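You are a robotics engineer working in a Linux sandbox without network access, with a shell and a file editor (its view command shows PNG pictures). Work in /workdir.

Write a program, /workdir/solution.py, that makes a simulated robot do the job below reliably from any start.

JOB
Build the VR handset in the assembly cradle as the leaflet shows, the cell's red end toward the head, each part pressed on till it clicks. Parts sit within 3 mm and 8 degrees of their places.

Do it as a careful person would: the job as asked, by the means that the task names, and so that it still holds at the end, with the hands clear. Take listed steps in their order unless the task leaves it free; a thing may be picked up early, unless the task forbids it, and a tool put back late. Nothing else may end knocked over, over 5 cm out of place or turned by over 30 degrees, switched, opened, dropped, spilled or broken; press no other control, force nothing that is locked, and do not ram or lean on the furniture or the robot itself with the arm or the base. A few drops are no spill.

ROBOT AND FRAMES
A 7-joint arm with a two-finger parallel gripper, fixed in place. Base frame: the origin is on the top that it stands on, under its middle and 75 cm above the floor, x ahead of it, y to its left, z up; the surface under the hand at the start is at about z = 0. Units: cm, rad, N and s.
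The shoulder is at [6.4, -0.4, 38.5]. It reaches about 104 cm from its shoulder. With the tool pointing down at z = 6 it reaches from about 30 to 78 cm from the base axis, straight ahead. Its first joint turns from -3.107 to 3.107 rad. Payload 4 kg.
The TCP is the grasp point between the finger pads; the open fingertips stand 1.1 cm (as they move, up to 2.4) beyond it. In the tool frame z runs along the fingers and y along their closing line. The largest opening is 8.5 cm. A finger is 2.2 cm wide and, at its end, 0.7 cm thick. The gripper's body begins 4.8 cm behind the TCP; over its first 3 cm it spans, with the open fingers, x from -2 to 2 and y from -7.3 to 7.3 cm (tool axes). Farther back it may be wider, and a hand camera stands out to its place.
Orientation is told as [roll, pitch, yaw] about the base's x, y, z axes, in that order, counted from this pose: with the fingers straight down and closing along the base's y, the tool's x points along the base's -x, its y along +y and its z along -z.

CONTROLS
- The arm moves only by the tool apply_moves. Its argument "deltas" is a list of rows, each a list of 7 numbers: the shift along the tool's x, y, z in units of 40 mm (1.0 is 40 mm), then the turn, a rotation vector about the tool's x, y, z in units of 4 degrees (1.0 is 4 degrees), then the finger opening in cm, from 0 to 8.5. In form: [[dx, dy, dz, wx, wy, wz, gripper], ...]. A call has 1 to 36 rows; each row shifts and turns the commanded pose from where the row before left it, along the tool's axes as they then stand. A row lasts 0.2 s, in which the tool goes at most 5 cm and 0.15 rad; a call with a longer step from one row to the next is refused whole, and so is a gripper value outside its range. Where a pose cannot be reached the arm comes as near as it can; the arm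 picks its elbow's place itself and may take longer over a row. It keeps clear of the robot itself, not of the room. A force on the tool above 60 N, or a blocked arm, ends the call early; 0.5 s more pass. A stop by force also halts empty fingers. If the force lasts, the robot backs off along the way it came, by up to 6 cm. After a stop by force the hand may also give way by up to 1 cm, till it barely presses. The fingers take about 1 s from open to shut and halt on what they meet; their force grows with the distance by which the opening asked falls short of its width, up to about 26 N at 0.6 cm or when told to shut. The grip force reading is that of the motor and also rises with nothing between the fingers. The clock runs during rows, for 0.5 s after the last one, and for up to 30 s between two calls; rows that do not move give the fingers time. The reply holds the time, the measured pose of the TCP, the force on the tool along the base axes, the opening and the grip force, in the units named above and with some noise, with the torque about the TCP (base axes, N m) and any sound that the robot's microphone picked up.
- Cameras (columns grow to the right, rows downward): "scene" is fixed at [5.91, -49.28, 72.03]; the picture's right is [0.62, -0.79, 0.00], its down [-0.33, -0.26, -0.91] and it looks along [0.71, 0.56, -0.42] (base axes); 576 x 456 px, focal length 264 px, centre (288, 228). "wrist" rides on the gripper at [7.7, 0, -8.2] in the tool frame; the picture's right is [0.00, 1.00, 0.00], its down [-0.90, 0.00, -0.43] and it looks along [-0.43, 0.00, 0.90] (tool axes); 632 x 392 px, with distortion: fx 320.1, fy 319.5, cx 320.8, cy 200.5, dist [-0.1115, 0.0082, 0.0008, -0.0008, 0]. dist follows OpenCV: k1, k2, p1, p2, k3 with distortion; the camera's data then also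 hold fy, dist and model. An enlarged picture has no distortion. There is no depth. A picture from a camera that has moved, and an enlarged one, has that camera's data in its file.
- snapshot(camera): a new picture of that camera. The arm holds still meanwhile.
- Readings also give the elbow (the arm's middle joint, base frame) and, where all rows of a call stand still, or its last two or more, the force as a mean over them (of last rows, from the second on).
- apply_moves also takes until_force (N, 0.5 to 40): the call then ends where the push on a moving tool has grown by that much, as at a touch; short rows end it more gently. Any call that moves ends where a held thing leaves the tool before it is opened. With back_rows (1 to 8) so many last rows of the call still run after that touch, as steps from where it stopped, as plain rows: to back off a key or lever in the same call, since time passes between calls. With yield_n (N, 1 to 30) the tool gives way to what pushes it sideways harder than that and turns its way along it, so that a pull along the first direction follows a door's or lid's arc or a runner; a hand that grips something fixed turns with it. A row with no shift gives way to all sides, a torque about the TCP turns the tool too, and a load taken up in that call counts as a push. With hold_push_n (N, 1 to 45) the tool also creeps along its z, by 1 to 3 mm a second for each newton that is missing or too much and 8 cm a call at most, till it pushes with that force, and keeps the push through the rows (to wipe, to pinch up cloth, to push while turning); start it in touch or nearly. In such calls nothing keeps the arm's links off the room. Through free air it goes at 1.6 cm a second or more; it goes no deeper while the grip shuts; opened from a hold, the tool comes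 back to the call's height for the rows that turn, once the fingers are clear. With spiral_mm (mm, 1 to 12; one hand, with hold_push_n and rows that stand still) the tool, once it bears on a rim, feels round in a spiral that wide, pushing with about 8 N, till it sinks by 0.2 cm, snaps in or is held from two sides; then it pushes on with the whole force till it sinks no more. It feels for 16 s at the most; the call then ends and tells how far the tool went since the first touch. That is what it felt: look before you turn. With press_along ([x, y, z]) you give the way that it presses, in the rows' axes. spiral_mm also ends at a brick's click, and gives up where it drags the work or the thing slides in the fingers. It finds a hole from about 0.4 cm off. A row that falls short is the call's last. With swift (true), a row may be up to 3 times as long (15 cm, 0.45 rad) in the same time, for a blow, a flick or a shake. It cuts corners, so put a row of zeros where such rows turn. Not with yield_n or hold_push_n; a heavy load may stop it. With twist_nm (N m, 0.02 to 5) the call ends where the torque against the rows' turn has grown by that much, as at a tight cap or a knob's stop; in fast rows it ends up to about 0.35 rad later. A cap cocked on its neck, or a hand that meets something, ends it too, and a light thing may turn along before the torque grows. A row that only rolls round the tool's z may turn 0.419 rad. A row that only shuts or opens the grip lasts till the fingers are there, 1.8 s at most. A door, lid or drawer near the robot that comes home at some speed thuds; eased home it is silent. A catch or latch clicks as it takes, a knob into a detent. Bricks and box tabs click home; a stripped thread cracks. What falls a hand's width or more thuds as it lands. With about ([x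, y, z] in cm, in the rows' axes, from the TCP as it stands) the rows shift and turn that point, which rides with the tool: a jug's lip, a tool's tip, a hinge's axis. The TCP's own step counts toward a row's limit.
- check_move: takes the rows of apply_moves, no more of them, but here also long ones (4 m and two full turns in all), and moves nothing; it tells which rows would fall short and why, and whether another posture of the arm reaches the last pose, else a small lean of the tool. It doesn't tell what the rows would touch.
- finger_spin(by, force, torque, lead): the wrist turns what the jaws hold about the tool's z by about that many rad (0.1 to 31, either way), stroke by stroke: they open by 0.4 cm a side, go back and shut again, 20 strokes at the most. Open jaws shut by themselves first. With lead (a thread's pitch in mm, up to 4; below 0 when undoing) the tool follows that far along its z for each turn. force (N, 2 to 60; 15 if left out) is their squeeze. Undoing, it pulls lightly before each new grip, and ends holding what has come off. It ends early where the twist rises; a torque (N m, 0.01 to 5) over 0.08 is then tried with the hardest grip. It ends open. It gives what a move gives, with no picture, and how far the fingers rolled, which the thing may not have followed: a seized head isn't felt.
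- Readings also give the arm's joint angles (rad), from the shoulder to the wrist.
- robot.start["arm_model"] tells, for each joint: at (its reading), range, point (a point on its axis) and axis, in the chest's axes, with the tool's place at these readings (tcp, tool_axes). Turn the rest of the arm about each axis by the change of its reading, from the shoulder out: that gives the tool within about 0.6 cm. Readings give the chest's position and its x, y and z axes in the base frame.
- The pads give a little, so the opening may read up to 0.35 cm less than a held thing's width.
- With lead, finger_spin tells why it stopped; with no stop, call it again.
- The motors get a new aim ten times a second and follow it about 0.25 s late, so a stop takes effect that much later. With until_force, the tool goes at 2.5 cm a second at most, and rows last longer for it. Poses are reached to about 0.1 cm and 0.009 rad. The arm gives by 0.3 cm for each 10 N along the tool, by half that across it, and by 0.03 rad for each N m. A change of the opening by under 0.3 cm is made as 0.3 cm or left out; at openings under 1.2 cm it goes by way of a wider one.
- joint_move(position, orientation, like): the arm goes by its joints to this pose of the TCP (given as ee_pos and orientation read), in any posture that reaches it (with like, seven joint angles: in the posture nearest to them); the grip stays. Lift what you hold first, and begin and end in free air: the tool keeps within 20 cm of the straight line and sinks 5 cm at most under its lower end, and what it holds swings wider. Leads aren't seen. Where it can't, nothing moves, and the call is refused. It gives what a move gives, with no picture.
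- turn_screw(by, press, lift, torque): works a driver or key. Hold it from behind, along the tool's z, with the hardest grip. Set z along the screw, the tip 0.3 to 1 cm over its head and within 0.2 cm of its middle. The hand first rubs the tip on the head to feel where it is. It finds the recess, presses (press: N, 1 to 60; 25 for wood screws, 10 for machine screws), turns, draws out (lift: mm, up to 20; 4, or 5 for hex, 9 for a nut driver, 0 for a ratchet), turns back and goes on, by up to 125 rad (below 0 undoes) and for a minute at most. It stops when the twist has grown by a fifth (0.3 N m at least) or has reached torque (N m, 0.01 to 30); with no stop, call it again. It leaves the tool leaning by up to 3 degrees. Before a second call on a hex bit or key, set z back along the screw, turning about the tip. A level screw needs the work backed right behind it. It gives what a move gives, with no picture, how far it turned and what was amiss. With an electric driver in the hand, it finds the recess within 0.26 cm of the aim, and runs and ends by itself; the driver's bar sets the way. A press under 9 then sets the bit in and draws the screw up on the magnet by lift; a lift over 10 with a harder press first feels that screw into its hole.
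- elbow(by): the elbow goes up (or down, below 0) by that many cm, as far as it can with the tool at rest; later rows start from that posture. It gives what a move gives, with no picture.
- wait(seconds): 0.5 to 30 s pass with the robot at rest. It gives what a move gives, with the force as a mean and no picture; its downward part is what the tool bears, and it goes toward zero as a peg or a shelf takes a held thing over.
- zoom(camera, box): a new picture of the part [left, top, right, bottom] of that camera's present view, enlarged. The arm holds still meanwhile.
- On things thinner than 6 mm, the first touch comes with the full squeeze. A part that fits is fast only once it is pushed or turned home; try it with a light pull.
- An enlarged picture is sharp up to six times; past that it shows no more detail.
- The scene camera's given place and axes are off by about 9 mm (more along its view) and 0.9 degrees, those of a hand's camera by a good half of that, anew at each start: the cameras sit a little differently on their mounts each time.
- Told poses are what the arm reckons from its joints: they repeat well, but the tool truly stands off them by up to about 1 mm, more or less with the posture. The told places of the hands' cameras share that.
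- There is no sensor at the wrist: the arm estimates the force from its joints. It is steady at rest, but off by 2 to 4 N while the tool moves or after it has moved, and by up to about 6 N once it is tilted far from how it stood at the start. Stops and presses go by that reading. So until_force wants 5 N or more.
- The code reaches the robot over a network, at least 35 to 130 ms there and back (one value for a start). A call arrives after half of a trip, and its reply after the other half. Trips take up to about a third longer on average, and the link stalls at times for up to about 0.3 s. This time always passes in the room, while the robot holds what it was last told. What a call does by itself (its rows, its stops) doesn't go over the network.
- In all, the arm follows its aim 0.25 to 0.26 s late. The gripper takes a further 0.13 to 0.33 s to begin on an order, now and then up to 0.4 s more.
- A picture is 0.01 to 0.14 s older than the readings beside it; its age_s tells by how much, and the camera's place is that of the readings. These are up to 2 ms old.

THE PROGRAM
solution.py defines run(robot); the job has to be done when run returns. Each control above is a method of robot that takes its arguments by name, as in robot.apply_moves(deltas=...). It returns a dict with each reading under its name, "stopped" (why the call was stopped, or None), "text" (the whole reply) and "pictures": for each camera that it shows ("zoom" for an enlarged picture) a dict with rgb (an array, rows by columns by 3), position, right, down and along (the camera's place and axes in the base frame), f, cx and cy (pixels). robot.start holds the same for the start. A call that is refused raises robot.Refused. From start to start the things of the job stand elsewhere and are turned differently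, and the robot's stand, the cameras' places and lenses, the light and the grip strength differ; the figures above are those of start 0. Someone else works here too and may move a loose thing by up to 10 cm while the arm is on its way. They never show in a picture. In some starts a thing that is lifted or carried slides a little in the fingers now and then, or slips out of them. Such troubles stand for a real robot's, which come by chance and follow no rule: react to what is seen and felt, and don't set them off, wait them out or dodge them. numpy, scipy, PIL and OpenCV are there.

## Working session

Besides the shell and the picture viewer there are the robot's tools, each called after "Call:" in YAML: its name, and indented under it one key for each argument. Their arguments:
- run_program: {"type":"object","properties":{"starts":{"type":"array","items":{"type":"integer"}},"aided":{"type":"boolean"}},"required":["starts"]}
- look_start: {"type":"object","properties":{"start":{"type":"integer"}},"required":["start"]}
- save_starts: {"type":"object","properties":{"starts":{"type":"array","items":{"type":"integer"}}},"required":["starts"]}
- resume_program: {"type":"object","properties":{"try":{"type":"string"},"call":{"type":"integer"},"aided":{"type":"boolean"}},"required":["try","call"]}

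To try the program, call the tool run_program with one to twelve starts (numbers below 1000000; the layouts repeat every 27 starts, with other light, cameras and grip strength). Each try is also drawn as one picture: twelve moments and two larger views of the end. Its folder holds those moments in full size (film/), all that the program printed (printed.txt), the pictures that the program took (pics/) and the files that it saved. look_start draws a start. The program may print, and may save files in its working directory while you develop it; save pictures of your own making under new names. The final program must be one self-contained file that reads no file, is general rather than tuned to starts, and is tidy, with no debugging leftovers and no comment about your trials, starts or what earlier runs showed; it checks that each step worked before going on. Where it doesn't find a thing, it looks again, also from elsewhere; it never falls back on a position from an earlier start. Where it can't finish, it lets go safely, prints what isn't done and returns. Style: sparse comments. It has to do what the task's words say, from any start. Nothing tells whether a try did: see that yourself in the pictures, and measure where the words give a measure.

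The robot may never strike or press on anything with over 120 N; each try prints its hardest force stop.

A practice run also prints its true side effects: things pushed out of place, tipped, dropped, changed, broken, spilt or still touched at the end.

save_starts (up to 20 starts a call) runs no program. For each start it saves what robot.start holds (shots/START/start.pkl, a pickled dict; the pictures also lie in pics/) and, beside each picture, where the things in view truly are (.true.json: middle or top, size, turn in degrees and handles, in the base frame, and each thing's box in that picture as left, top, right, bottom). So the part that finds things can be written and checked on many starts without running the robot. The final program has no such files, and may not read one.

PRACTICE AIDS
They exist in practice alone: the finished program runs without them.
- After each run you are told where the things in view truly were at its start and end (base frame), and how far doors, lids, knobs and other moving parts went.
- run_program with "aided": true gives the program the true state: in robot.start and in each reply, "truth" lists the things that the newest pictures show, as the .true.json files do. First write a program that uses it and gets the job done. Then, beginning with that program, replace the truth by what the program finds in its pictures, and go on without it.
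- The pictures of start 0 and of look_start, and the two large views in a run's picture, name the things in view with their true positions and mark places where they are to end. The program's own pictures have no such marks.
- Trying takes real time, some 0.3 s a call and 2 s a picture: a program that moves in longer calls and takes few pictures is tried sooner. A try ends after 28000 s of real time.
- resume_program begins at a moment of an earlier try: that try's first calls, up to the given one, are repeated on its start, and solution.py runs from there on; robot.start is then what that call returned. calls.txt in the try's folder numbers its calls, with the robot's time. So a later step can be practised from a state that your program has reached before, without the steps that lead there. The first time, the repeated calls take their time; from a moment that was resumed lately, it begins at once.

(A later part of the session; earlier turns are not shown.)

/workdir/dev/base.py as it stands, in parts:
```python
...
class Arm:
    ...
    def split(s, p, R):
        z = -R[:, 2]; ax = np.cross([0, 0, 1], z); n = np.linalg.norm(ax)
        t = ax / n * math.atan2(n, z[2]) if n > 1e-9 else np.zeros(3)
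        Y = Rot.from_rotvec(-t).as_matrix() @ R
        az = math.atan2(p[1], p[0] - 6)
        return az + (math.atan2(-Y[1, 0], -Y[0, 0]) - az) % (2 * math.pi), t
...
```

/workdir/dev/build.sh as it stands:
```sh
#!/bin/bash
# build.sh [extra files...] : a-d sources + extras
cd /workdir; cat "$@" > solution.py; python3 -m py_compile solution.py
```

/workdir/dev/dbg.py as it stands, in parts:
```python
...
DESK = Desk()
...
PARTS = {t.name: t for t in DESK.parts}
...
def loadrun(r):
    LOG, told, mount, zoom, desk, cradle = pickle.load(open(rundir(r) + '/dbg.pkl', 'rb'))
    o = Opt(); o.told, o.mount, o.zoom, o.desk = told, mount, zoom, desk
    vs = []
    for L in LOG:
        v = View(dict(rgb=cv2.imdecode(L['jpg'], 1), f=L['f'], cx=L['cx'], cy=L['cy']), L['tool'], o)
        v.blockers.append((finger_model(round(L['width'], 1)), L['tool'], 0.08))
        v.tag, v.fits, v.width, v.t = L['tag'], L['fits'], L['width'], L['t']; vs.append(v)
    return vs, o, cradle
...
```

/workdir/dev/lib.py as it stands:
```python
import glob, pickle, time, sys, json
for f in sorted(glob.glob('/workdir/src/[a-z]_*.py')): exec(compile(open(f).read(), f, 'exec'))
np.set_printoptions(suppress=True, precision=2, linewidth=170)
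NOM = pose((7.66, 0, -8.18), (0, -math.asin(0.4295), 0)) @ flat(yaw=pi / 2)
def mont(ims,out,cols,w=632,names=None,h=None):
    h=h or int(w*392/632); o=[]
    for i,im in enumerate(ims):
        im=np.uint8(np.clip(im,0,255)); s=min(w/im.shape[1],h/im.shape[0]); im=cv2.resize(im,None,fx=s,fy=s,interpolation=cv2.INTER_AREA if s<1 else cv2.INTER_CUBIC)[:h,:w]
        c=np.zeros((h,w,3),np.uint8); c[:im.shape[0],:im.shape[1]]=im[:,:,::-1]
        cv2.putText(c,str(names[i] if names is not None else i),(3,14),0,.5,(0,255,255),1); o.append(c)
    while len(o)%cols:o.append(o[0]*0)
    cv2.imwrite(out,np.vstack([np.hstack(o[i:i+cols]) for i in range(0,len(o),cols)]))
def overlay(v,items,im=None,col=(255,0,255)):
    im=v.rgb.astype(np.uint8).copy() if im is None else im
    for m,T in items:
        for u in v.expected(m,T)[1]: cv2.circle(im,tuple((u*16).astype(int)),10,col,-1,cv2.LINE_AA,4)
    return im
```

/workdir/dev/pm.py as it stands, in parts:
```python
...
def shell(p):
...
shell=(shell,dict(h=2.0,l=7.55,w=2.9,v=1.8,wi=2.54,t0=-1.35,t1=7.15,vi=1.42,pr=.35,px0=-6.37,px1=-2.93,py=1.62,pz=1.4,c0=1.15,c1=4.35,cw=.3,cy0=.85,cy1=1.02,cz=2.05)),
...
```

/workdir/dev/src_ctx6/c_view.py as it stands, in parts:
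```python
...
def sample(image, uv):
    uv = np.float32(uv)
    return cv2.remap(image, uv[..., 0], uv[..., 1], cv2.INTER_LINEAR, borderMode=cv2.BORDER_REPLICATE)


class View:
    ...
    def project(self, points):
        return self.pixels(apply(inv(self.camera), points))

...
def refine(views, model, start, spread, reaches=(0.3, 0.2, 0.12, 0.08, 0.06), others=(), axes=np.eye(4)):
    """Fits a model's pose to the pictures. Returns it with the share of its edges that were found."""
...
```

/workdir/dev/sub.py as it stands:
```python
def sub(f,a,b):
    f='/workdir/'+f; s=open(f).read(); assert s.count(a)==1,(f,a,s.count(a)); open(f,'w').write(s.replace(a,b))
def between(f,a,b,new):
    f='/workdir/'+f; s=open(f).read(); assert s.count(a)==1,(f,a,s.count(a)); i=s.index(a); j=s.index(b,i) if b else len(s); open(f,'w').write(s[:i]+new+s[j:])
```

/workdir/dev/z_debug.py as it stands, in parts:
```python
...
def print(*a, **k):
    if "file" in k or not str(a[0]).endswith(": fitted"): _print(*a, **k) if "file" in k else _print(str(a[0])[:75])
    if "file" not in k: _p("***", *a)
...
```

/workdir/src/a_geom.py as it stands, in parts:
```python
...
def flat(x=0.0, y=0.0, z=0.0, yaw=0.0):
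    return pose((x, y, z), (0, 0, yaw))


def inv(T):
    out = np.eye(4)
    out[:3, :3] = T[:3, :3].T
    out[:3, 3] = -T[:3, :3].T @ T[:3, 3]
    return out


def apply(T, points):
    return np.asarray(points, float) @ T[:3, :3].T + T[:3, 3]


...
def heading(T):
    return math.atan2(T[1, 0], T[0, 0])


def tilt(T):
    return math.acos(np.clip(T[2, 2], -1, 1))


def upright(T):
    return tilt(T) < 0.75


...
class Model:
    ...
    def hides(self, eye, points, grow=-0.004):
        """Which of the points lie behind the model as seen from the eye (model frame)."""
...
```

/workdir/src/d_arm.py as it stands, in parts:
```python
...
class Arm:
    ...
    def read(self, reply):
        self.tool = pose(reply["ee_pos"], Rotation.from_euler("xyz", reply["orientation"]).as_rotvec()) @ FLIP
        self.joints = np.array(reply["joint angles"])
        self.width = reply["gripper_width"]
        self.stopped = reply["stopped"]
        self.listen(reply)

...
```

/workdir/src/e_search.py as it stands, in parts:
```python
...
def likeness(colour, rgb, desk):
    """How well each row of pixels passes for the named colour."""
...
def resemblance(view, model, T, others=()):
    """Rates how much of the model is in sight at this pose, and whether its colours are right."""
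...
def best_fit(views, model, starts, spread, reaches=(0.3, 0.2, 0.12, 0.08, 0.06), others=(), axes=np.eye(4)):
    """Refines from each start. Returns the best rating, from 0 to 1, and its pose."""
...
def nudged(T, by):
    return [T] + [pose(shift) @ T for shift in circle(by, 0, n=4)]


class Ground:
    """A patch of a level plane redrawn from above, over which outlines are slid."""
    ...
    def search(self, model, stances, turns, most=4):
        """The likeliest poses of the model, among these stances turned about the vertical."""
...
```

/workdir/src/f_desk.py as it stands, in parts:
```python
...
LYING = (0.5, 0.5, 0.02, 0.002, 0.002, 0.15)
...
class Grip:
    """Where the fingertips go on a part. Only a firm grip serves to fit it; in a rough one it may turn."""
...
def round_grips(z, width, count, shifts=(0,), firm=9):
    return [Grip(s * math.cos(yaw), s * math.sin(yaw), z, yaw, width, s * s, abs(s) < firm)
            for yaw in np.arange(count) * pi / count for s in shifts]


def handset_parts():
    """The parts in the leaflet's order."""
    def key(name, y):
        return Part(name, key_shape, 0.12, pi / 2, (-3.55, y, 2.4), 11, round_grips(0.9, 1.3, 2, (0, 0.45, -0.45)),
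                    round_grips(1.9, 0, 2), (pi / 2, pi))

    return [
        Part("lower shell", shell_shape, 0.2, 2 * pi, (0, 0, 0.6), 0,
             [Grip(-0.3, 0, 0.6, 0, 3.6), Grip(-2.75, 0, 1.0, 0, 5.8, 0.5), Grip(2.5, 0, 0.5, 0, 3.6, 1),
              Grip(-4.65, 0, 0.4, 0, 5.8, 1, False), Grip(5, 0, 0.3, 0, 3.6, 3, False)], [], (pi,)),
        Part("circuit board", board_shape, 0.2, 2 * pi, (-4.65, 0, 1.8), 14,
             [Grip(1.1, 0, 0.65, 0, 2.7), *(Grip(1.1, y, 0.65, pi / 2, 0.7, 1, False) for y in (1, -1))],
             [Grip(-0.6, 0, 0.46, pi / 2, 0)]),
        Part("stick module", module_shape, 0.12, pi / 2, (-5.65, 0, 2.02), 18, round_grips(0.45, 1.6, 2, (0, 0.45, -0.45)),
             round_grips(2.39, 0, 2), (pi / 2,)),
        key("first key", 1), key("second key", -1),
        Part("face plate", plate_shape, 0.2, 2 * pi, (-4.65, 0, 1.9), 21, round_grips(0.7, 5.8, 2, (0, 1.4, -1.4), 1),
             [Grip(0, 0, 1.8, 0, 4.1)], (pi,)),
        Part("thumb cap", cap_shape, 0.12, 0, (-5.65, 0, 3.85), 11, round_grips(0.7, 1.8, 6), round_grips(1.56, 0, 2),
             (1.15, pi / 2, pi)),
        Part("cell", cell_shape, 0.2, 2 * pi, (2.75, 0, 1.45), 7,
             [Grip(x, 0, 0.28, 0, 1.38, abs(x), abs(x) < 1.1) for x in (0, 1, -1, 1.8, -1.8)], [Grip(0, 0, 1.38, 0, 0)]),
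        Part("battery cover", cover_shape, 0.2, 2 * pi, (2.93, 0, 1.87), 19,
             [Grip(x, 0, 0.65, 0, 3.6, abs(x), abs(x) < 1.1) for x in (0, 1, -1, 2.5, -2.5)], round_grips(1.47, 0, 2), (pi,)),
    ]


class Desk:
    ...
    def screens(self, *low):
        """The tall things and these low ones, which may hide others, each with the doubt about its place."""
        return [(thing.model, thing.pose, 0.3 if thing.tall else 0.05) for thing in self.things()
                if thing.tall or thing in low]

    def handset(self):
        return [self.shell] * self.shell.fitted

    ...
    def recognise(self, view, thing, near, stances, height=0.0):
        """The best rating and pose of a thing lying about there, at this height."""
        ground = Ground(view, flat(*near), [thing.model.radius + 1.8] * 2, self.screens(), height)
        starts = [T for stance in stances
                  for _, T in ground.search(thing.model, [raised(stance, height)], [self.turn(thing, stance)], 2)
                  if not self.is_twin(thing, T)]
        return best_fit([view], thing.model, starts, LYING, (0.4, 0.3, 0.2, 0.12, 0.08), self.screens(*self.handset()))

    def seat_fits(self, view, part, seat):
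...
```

View /workdir/runs/065_start107/film.png

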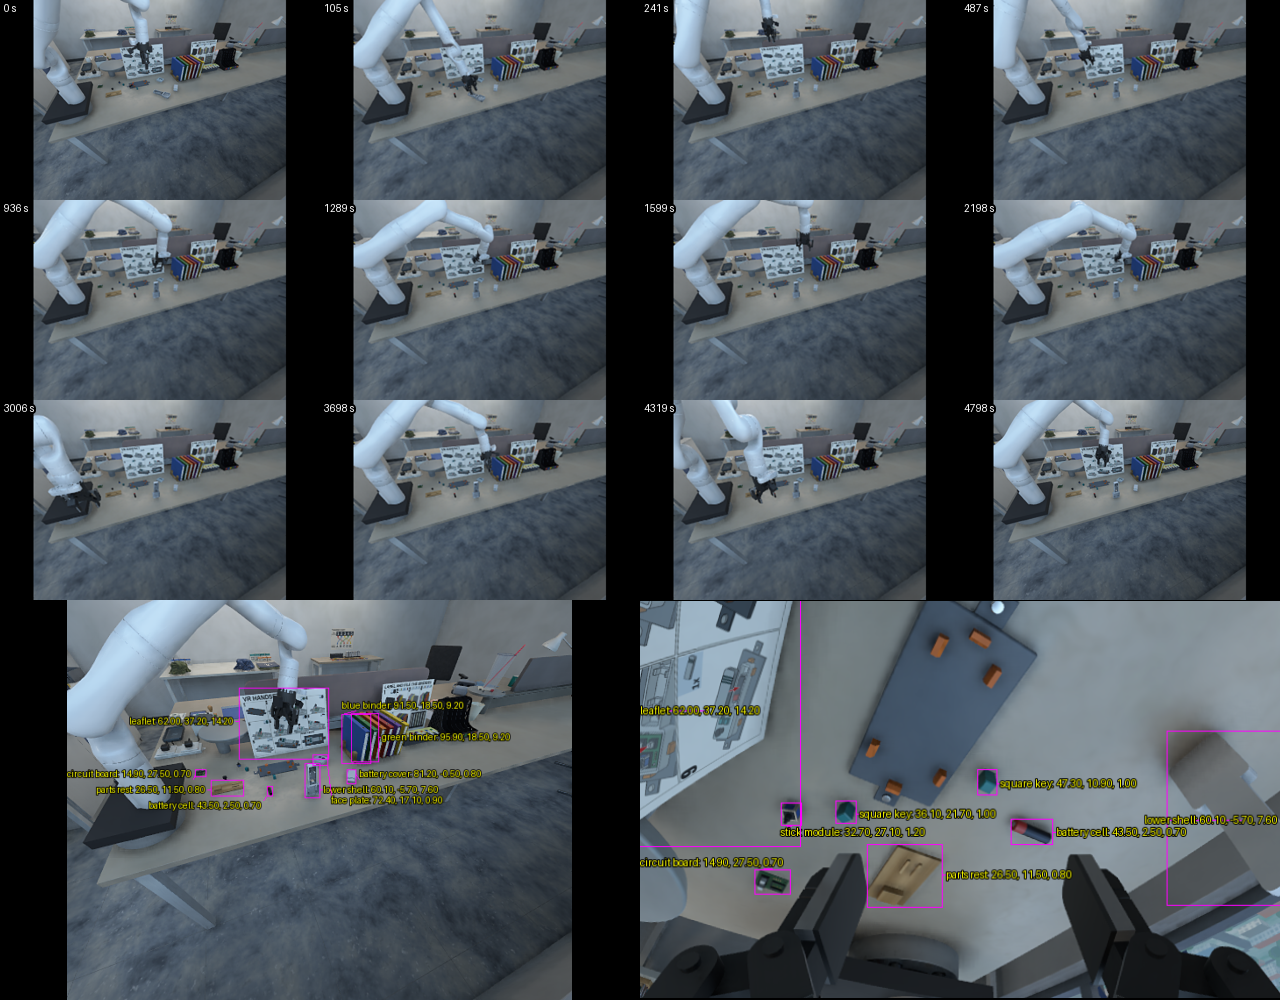

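```bash
cd /workdir && rm -f view/a.png; sed -i 's/    for L in LOG:/    for L in LOG[:260]:/' dev/dbg.py; timeout 300 python3 dev/dbg.py 3 500 065_107:19r,21r,22,23r,24,25,26,28r,33; ls -la runs/065_start107/dbg.pkl; cat src/b_models.py | sed -n 1,45p
```

```text
-rw-r--r-- 1 agent agent 54096689 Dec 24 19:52 runs/065_start107/dbg.pkl


# ---------------------------------------------------------------- the things of the job
# A part's origin is under its middle; once fitted, its x points from the head to the handle's end.

def cradle_shape():
    plate = [rect(-9.15 + d, 9.15 - d, -4.5 + d, 4.5 - d, z, 0.2)
             for d, z in ((0, 0.15), (0, 0.41), (0.03, 0.51), (0.1, 0.575), (0.2, 0.6))]
    solids = [Solid(None, *plate), Solid(None, box(-11.33, 11.33, -1.2, 1.2, 0, 0.28))]
    stop = np.vstack([box(0, 0.74, -0.7, 0.7, 0.6, 1.19), rect(0.3, 0.74, -0.7, 0.7, 1.61)])
    for s in (1, -1):
        solids.append(Solid(None, prism(circle(0.45, 0.28, 10.35 * s, 0, 8), 0.6), edges=False))
        for x, y, yaw in ((7.61 * s, 0, (1 - s) * pi / 2), (-4.65, 2.96 * s, s * pi / 2), (6.34, 1.86 * s, s * pi / 2)):
            solids.append(Solid("orange", apply(flat(x, y, 0, yaw), stop)))
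    return solids, []


def shell_shape():
    head, handle = rect(-7.55, -1.75, -2.9, 2.9, 0, 0.58), rect(-1.75, 7.55, -1.8, 1.8, 0, (0.62, 0, 0, 0.62))
    solids = [Solid("shade", prism(ring, 0.35), edges=False) for ring in (head, handle)]
    walls = [(-7.54, -7.2, -2.5, 2.5), (-2.1, -1.76, -2.5, 2.5), (-2, -1.35, -1.7, 1.7), (7.15, 7.54, -1.4, 1.4)]
    foot = np.vstack([head, handle[5:], handle[:5]])
    plus = [apply(flat(-0.7, 0, 0.38, k * pi / 2), [(0.07, -0.07, 0), (0.4, -0.07, 0), (0.4, 0.07, 0)]) for k in range(4)]
    loops = [foot, foot + (0, 0, 1.7), square(2.54, 1.7, -4.65, 0, 0.2), rect(-1.34, 7.135, -1.44, 1.44, 1.7, 0.2),
             np.vstack(plus), rect(5.9, 6.7, -0.07, 0.07, 0.38)]
    for s in (1, -1):
        walls += [(-7.15, -2.15, 2.55 * s, 2.89 * s), (-2, 7.15, 1.45 * s, 1.79 * s)]
        solids += [Solid("shade", prism(circle(0.355, 0.3, x, 1.6 * s, 12), 1.2)) for x in (-6.36, -2.95)]
        solids.append(Solid("shade", box(2.75 + 2.57 * s, 2.75 + 2.82 * s, -0.4, 0.4, 0.3, 1.9), edges=False))
        loops += [rect(x - 0.305, x + 0.305, 0.87 * s, 1.045 * s, 1.68) for x in (1.15, 4.35)]
    return solids + [Solid("pale", box(*wall, 0, 1.69), edges=False) for wall in walls], loops


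def board_shape():
    solids = [Solid("green", prism(square(2.14, 0), 0.16)), Solid("black", box(-1, -0.2, 1.3, 1.9, 0.16, 0.26))]
    solids += [Solid("black", apply(flat(-1, 0, 0, k * pi / 2), box(0.85, 1, -1, 1, 0.16, 0.46)), edges=False)
               for k in range(4)]
    loops = [square(half, z, -1) for half in (0.845, 1.0) for z in (0.16, 0.46)]
    loops += [rect(x - 0.08, x + 0.08, -1.81, -1.47, 0.26) for x in (-1.02, -0.72, -0.42, -0.12)]
    for s in (1, -1):
        solids.append(Solid("black", prism(square(0.59, 0.16, 1.1, s), 0.565)))
        solids.append(Solid("shade", prism(square(0.353, 0.565, 1.1, s), 1.13), square(0.2, 1.32, 1.1, s)))
        loops += [circle(0.217, 0.16, -1.72, 1.61 * s, 10)] + [square(0.11, 0.165, x, s / 2) for x in (-1.5, -1, -0.5)]
    return solids, loops
```

View /workdir/view/a.png

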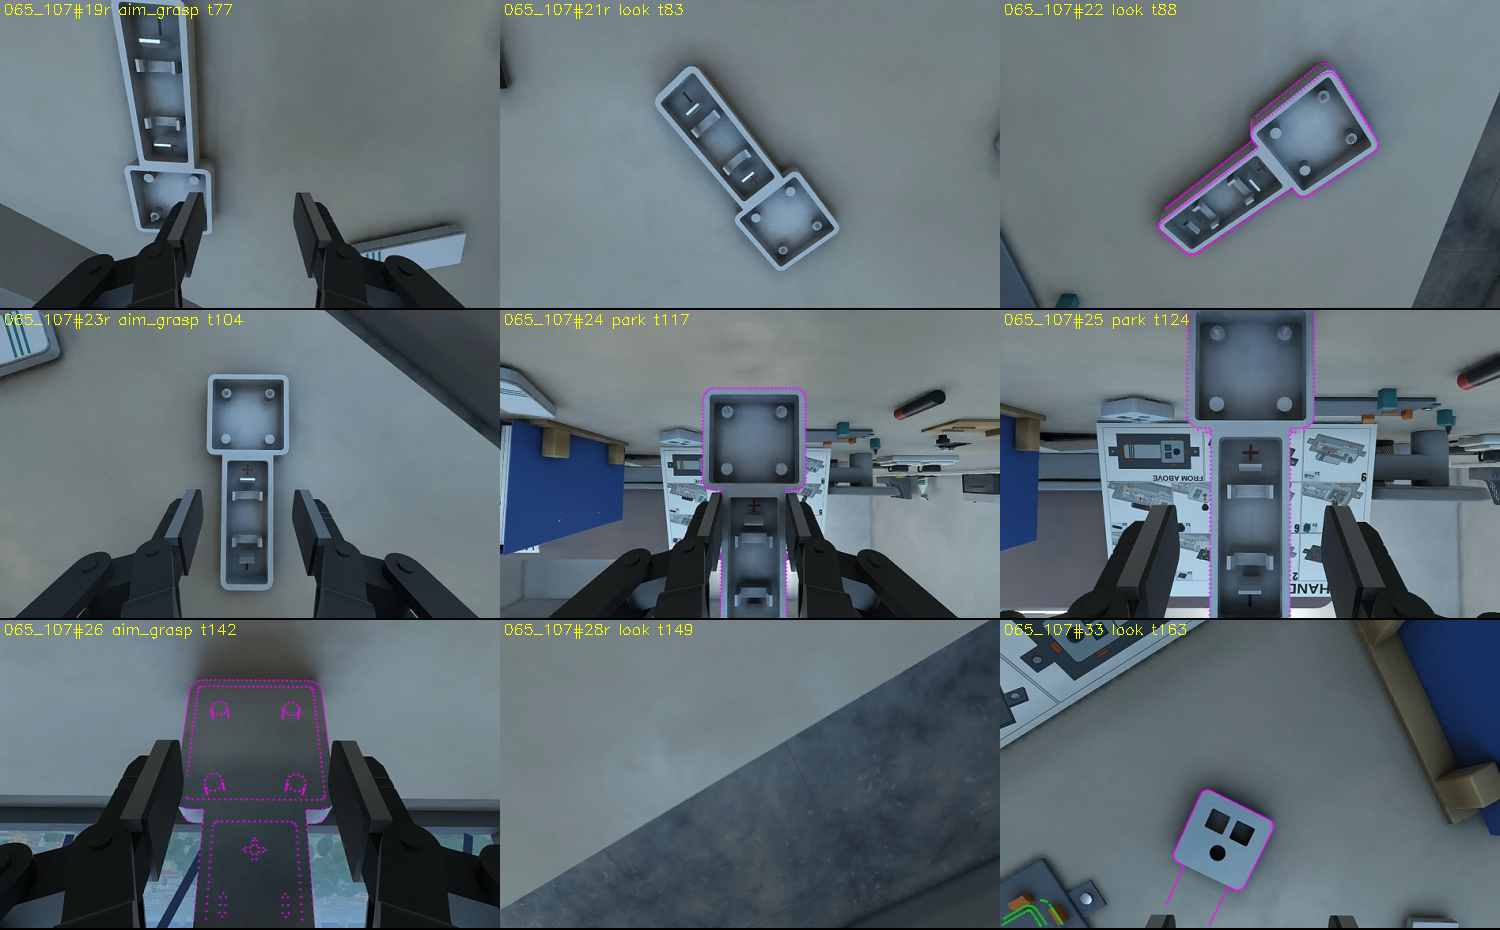

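```bash
cd /workdir && cat > dev/t31.py <<'E'
exec(open('/workdir/dev/dbg.py').read().split("if __name__")[0])
vs,o,C=loadrun('065_107'); m=DESK.shell.model; ims=[]
for n in (21,22,23):
    v=vs[n]; T0=flat(60.03,-5.38,0,math.radians(129.3))
    T,s=refine([v],m,T0,LYING); print(n,T[:3,3],math.degrees(heading(T)),s,resemblance(v,m,T))
    eye=apply(inv(T),v.eye)
    for colour,skin in m.skin.items():
        uv=v.project(apply(T,skin[~m.hides(eye,skin)])); rgb=sample(v.smooth,uv[None]); L=np.log((rgb[0]+6)/(o.desk+6))
        print('  ',colour,len(uv),likeness(colour,rgb,o.desk),np.percentile(np.c_[L[:,1],L[:,0]-L[:,1],L[:,2]-L[:,1]],[15,50,85],axis=0).T.tolist().__repr__()[:0], np.percentile(np.c_[L[:,1],L[:,0]-L[:,1],L[:,2]-L[:,1]],[15,50,85],axis=0).T.ravel())
    g=Ground(v,flat(*T[:2,3],1),[m.radius+1.8]*2,[],0)
    for sc,K in g.search(m,[DESK.shell.stances[0]],[2*pi],2): print('   search',round(sc,2),K[:3,3],math.degrees(heading(K)), best_fit([v],m,[K],LYING,(0.4,0.3,0.2,0.12,0.08))[0])
    ims.append(overlay(v,[(m,T)]))
mont(ims,'view/a.png',3,500)
E
rm -f view/a.png; timeout 300 python3 dev/t31.py; sed -n 46,80p src/b_models.py; grep -hE "triangulate .* t1[0-9][0-9]\." runs/0[3-6]*/trace.txt | grep -v "lower shell" | awk '{print $4,$5}' | sort | uniq -c; grep -lE "aim_grasp .*(plate|cover|shell) .* t1[0-9][0-9]\." runs/*/trace.txt
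```

```text
21 [60.03 -5.38  0.  ] 129.3516175525812 0.8646944696009196 1.0
   shade 60 [1.]  [-0.62 -0.27  0.13 -0.11 -0.07 -0.01  0.05  0.11  0.14]
   pale 75 [1.]  [-0.68 -0.21  0.29 -0.04 -0.02  0.02  0.04  0.07  0.09]
   search 0.49 [60.22 -5.18  0.  ] 127.05882352941177 0.3794268133275862
   search 0.29 [60.22 -4.79  0.  ] -47.6470588235294 0.18594275885482134
22 [60.06 -5.38  0.  ] 129.23476536885693 0.9014288316292507 0.957890510559082
   shade 58 [1.]  [-0.6  -0.29  0.08 -0.1  -0.05 -0.02  0.07  0.1   0.14]
   pale 74 [0.96]  [-0.73 -0.25  0.25 -0.09 -0.02  0.03  0.02  0.07  0.13]
   search 0.52 [60.25 -5.19  0.  ] 127.05882352941177 0.3432076012519588
   search 0.33 [60.64 -5.19  0.  ] 116.47058823529412 0.21748654625813663
23 [60.04 -5.36  0.  ] 129.29834346557732 0.9602805954888061 1.0
   shade 59 [1.]  [-0.67 -0.28  0.13 -0.11 -0.07 -0.03  0.07  0.1   0.14]
   pale 79 [1.]  [-0.61 -0.32  0.23 -0.1  -0.05 -0.01  0.06  0.09  0.13]
   search 0.51 [60.23 -5.16  0.  ] 132.3529411764706 0.3897328299193338
   search 0.39 [60.23 -5.56  0.  ] 121.76470588235296 0.239219270406507

def module_shape():
    solids = [Solid("metal", prism(square(0.8, 0), 1.12)),
              Solid("black", prism(square(0.63, 1.1), 1.13), edges=False),
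              Solid("black", prism(circle(0.366, 1.12, n=12), 1.75)),
              Solid("black", prism(circle(0.205, 1.75, n=12), 2.21), circle(0.1, 2.39, n=12))]
    panel = [(0.81, y, z) for y, z in ((-0.505, 0.21), (0.505, 0.21), (0.505, 0.98), (-0.505, 0.98))]
    return solids, [square(0.63, 1.13)] + [apply(flat(yaw=k * pi / 2), panel) for k in range(4)]


def key_shape():
    return [Solid("teal", square(0.635, 0), square(0.651, 1.78), square(0.53, 1.9))], [square(0.39, -0.005)]


def plate_shape():
    solids = [Solid("pale", prism(square(2.9, 0.4, radius=0.52), 1.8)),
              Solid("shade", prism(square(2.45, 0), 0.4), edges=False)]
    holes = [circle(0.612, 1.805, -1, 0, 12)] + [square(0.736, 1.805, 1.1, s, 0.08) for s in (1, -1)]
    return solids + [Solid("hole", prism(hole, 1.7), edges=False) for hole in holes], holes


def cap_shape():
    rings = [circle(r, z) for r, z in ((0.77, 0.69), (0.86, 0.73), (0.905, 0.82), (0.905, 1.36), (0.85, 1.49),
                                       (0.7, 1.56))]
    return [Solid("black", prism(circle(0.55, 0), 0.75)), Solid("black", *rings)], []


def cell_shape():
    lying = pose((0, 0, 0.7), (0, pi / 2, 0))
    pieces = ((None, 0.25, -2.5, -2.325), ("red", 0.68, -2.325, -1.085), ("black", 0.68, -1.085, 2.5))
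    return [Solid(colour, apply(lying, prism(circle(r, a), b))) for colour, r, a, b in pieces], []


def cover_shape():
    solids = [Solid("pale", prism(rect(-4.6, 4.6, -1.79, 1.79, 0.4, (0.6, 0, 0, 0.6)), 1.47)),
      1 face plate
     17 first key
     18 second key
      2 stick module
      6 thumb cap
runs/026_start80/trace.txt
runs/063_start86/trace.txt
runs/065_start107/trace.txt
```

View /workdir/view/a.png

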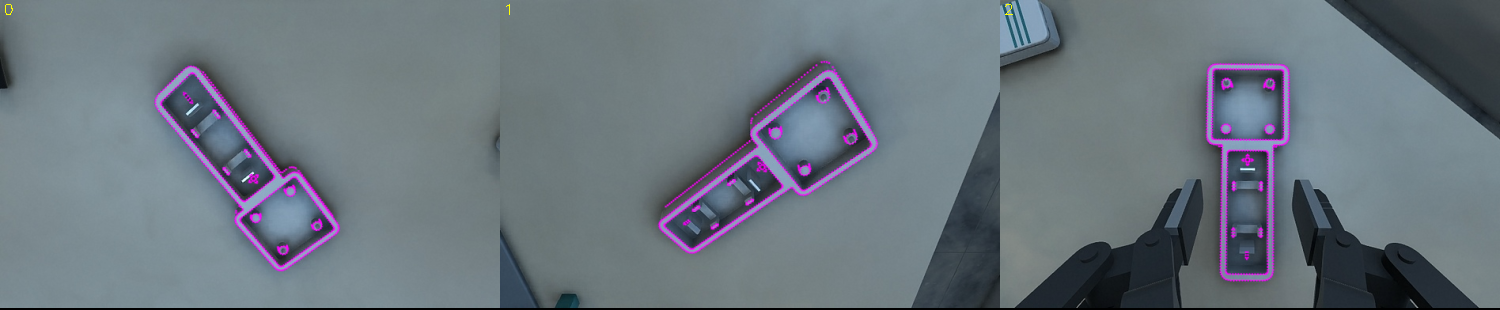

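```bash
cd /workdir && for r in 026_start80 063_start86; do grep -E "(aim_grasp|triangulate|park #).*(plate|cover|shell)|\*\*\*.*(plate|cover|shell)" runs/$r/trace.txt | cut -c1-130 | tail -14; echo; done; cat > dev/t32.py <<'E'
exec(open('/workdir/dev/dbg.py').read().split("if __name__")[0])
import os,time
cv2.setNumThreads(1)
rs=[os.path.basename(os.path.dirname(p)).replace('start','') for p in sorted(glob.glob('runs/065*/dbg.pkl'))]
R=collections.defaultdict(list); rng=np.random.default_rng(0)
for r in rs:
    vs,o,C=loadrun(r)
    for v in vs[:60]:
        if v.tag=='aim_grasp' and v.fits and v.fits[-1][1]>.7 and tilt(v.fits[-1][2])<.05 and v.fits[-1][2][2,3]<.1:
            n,rt,T=v.fits[-1]; p=PARTS[n]; t=time.process_time()
            s,K=DESK.recognise(v,p,apply(T,p.model.centre)+np.r_[rng.uniform(-.5,.5,2),0],p.stances)
            R[n].append((rt,s,K is not None and upright(K),time.process_time()-t))
for n,a in R.items():
    a=np.array(a,float); print(n,len(a),'worse',(a[:,1]<a[:,0]-.12).sum(),'notup',(a[:,2]==0).sum(),'min',np.sort(a[:,1])[:4],'t',a[:,3].mean().round(2))
E
timeout 500 python3 dev/t32.py
```

```text
  1056 *** lower shell: the lower shell is not where it was
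  1080 triangulate #122 lower shell 0.52 [49.31  2.67  4.68] y-0.2 t177.8
  1094 aim_grasp #123 lower shell 0.11 [49.29  2.34  4.68] y-0.2 t177.9 d [-0.02  0.32 -0.    0.03  0.12 -0.03]
  1094 *** lower shell: the lower shell is not where it was
  1121 triangulate #126 lower shell 0.52 [49.26  2.67  4.68] y-0.3 t178.2
  1135 aim_grasp #127 lower shell 0.12 [49.23  2.36  4.68] y-0.6 t178.2 d [-0.03  0.3  -0.01  0.03  0.02  0.36]
  1135 *** lower shell: the lower shell is not where it was
  1160 triangulate #130 lower shell 0.51 [49.28  2.66  4.69] y-0.2 t178.2
  1174 aim_grasp #131 lower shell 0.10 [48.93  2.56  4.69] y1.1 t178.3 d [-0.34  0.11  0.01 -0.02  0.16 -1.26]
  1174 *** lower shell: the lower shell is not where it was
  1202 triangulate #134 lower shell 0.51 [49.29  2.66  4.68] y-0.1 t177.9
  1216 aim_grasp #135 lower shell 0.10 [49.25  2.38  4.69] y-0.6 t177.9 d [-0.04  0.28 -0.02 -0.06  0.01  0.46]
  1216 *** lower shell: the lower shell is not where it was
  1216 *** Stopped, as the lower shell would not go in. Not fitted: lower shell, battery cover.

  126 triangulate #25 lower shell 0.92 [62.64  3.38  0.02] y86.2 t0.1
  130 aim_grasp #26 lower shell 0.87 [62.67  3.39  0.04] y86.3 t0.1 d [ 0.01 -0.03  0.02  0.04 -0.    0.1 ]
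  151 *** lower shell: fitted
  860 aim_grasp #89 face plate 0.98 [66.91 21.77  0.02] y91.8 t0.0 d [-0.11 -0.02  0.02  0.    0.02  0.01]
  870 *** face plate: DROP 1/18 left the tool
  884 aim_grasp #92 face plate 0.94 [66.86 21.65  0.03] y137.2 t0.0 d [-0.   -0.02  0.02  0.02 -0.01 -0.04]
  910 *** face plate: fitted
  1065 aim_grasp #111 battery cover 0.92 [81.37 12.8  -0.02] y-47.0 t0.0 d [ 0.1   0.07 -0.02 -0.    0.   -0.08]
  1081 park #113 battery cover 0.83 [62.12  4.46 -0.02] y0.3 t0.0 d [-0.03 -0.01 -0.02 -0.    0.02  0.17]
  1084 aim_grasp #114 battery cover 0.87 [62.1   4.47 -0.  ] y0.4 t0.0 d [-0.02  0.01  0.02 -0.    0.01  0.07]
  1094 *** battery cover: DROP 5/6 left the tool
  1107 triangulate #117 battery cover 0.92 [54.62 15.39  1.17] y24.2 t31.3
  1116 aim_grasp #118 battery cover 0.90 [54.65 15.34  1.17] y24.1 t31.2 d [ 0.01 -0.05  0.03 -0.13 -0.19  0.  ]
  1139 *** battery cover: fitted

lower shell 10 worse 0 notup 3 min [0.82 0.84 0.85 0.86] t 0.34
circuit board 11 worse 0 notup 0 min [0.88 0.89 0.89 0.9 ] t 0.11
stick module 12 worse 1 notup 0 min [0.64 0.73 0.82 0.89] t 0.13
first key 11 worse 0 notup 0 min [0.86 0.86 0.87 0.87] t 0.11
face plate 11 worse 0 notup 0 min [0.81 0.89 0.93 0.95] t 0.16
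thumb cap 11 worse 0 notup 0 min [0.93 0.94 0.95 0.96] t 0.13
cell 12 worse 0 notup 0 min [0.83 0.85 0.9  0.9 ] t 0.07
battery cover 11 worse 0 notup 0 min [0.91 0.91 0.92 0.93] t 0.15
second key 11 worse 0 notup 0 min [0.88 0.88 0.88 0.89] t 0.11
```

```bash
cd /workdir && cat > dev/t33.py <<'E'
exec(open('/workdir/dev/dbg.py').read().split("if __name__")[0])
import os,time
cv2.setNumThreads(1)
rs=[os.path.basename(os.path.dirname(p)).replace('start','') for p in sorted(glob.glob('runs/06[345]*/dbg.pkl'))]
R=collections.defaultdict(list); rng=np.random.default_rng(0)
def trial(v,n,rt,T):
    p=PARTS[n]
    for k in range(4):
        t=time.process_time(); st=flat(yaw=rng.uniform(0,1))@p.stances[0]
        s,K=DESK.recognise(v,p,apply(T,p.model.centre)+np.r_[rng.uniform(-.5,.5,2),0],[st])
        R[n].append((rt,s,time.process_time()-t))
for r in rs:
    vs,o,C=loadrun(r); done=set()
    if r=='065_107':
        for k in (21,22,23): trial(vs[k],'lower shell',.86,flat(60.03,-5.38,0,2.257))
    for v in vs[:90]:
        if v.tag=='aim_grasp' and v.fits and v.fits[-1][1]>.7 and tilt(v.fits[-1][2])<.05 and v.fits[-1][2][2,3]<.1 and v.fits[-1][0] not in done:
            done.add(v.fits[-1][0]); trial(v,*v.fits[-1])
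for n,a in R.items():
    a=np.array(a,float); print(n,len(a),'worse',(a[:,1]<a[:,0]-.15).sum(),'min',np.sort(a[:,1])[:4],'t',a[:,2].mean().round(2))
E
timeout 280 python3 dev/t33.py; python3 - <<'E'
exec(open('dev/sub.py').read())
sub('src/f_desk.py','Grip(5, 0, 0.3, 0, 3.6, 3, False)], [], (pi,)),','Grip(5, 0, 0.3, 0, 3.6, 3, False)], []),')
sub('src/f_desk.py','[Grip(0, 0, 1.8, 0, 4.1)], (pi,)),','[Grip(0, 0, 1.8, 0, 4.1)]),')
sub('src/f_desk.py','round_grips(1.47, 0, 2), (pi,)),','round_grips(1.47, 0, 2)),')
sub('src/f_desk.py','''        return best_fit([view], thing.model, starts, LYING, (0.4, 0.3, 0.2, 0.12, 0.08), self.screens(*self.handset()))
''','''        reaches, others = (0.4, 0.3, 0.2, 0.12, 0.08), self.screens(*self.handset())
        rating, T = best_fit([view], thing.model, starts, LYING, reaches, others)
        if 0.2 < rating < 0.75 and thing.model.radius > 3:
            nearby = nudged(T, 0.35) + [T @ flat(yaw=turn / thing.model.radius) for turn in (0.35, -0.35)]
            return best_fit([view], thing.model, nearby, LYING, reaches, others)
        return rating, T
''')
E
echo; timeout 280 python3 dev/t33.py
```

```text
lower shell 116 worse 33 min [0.26 0.26 0.26 0.28] t 0.19
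circuit board 84 worse 0 min [0.88 0.88 0.88 0.88] t 0.12
stick module 108 worse 1 min [0.64 0.7  0.7  0.73] t 0.06
first key 108 worse 0 min [0.77 0.84 0.84 0.84] t 0.04
second key 88 worse 0 min [0.73 0.73 0.78 0.8 ] t 0.04
face plate 84 worse 0 min [0.81 0.81 0.81 0.81] t 0.09
thumb cap 84 worse 0 min [0.93 0.93 0.93 0.93] t 0.03
cell 72 worse 0 min [0.82 0.82 0.82 0.82] t 0.07
battery cover 76 worse 2 min [0.38 0.43 0.86 0.86] t 0.08

lower shell 116 worse 0 min [0.7 0.7 0.7 0.7] t 0.24
circuit board 84 worse 0 min [0.88 0.88 0.88 0.88] t 0.11
stick module 108 worse 1 min [0.64 0.7  0.7  0.73] t 0.06
first key 108 worse 0 min [0.77 0.84 0.84 0.84] t 0.04
second key 88 worse 0 min [0.73 0.73 0.78 0.8 ] t 0.04
face plate 84 worse 0 min [0.81 0.81 0.81 0.81] t 0.08
thumb cap 84 worse 0 min [0.93 0.93 0.93 0.93] t 0.03
cell 72 worse 0 min [0.82 0.82 0.82 0.82] t 0.07
battery cover 76 worse 0 min [0.86 0.86 0.86 0.86] t 0.08
```

```bash
cd /workdir && dev/build.sh src/*.py dev/z_debug.py; rm -rf runs/065_start107/pics
```

```text
(no output)
```

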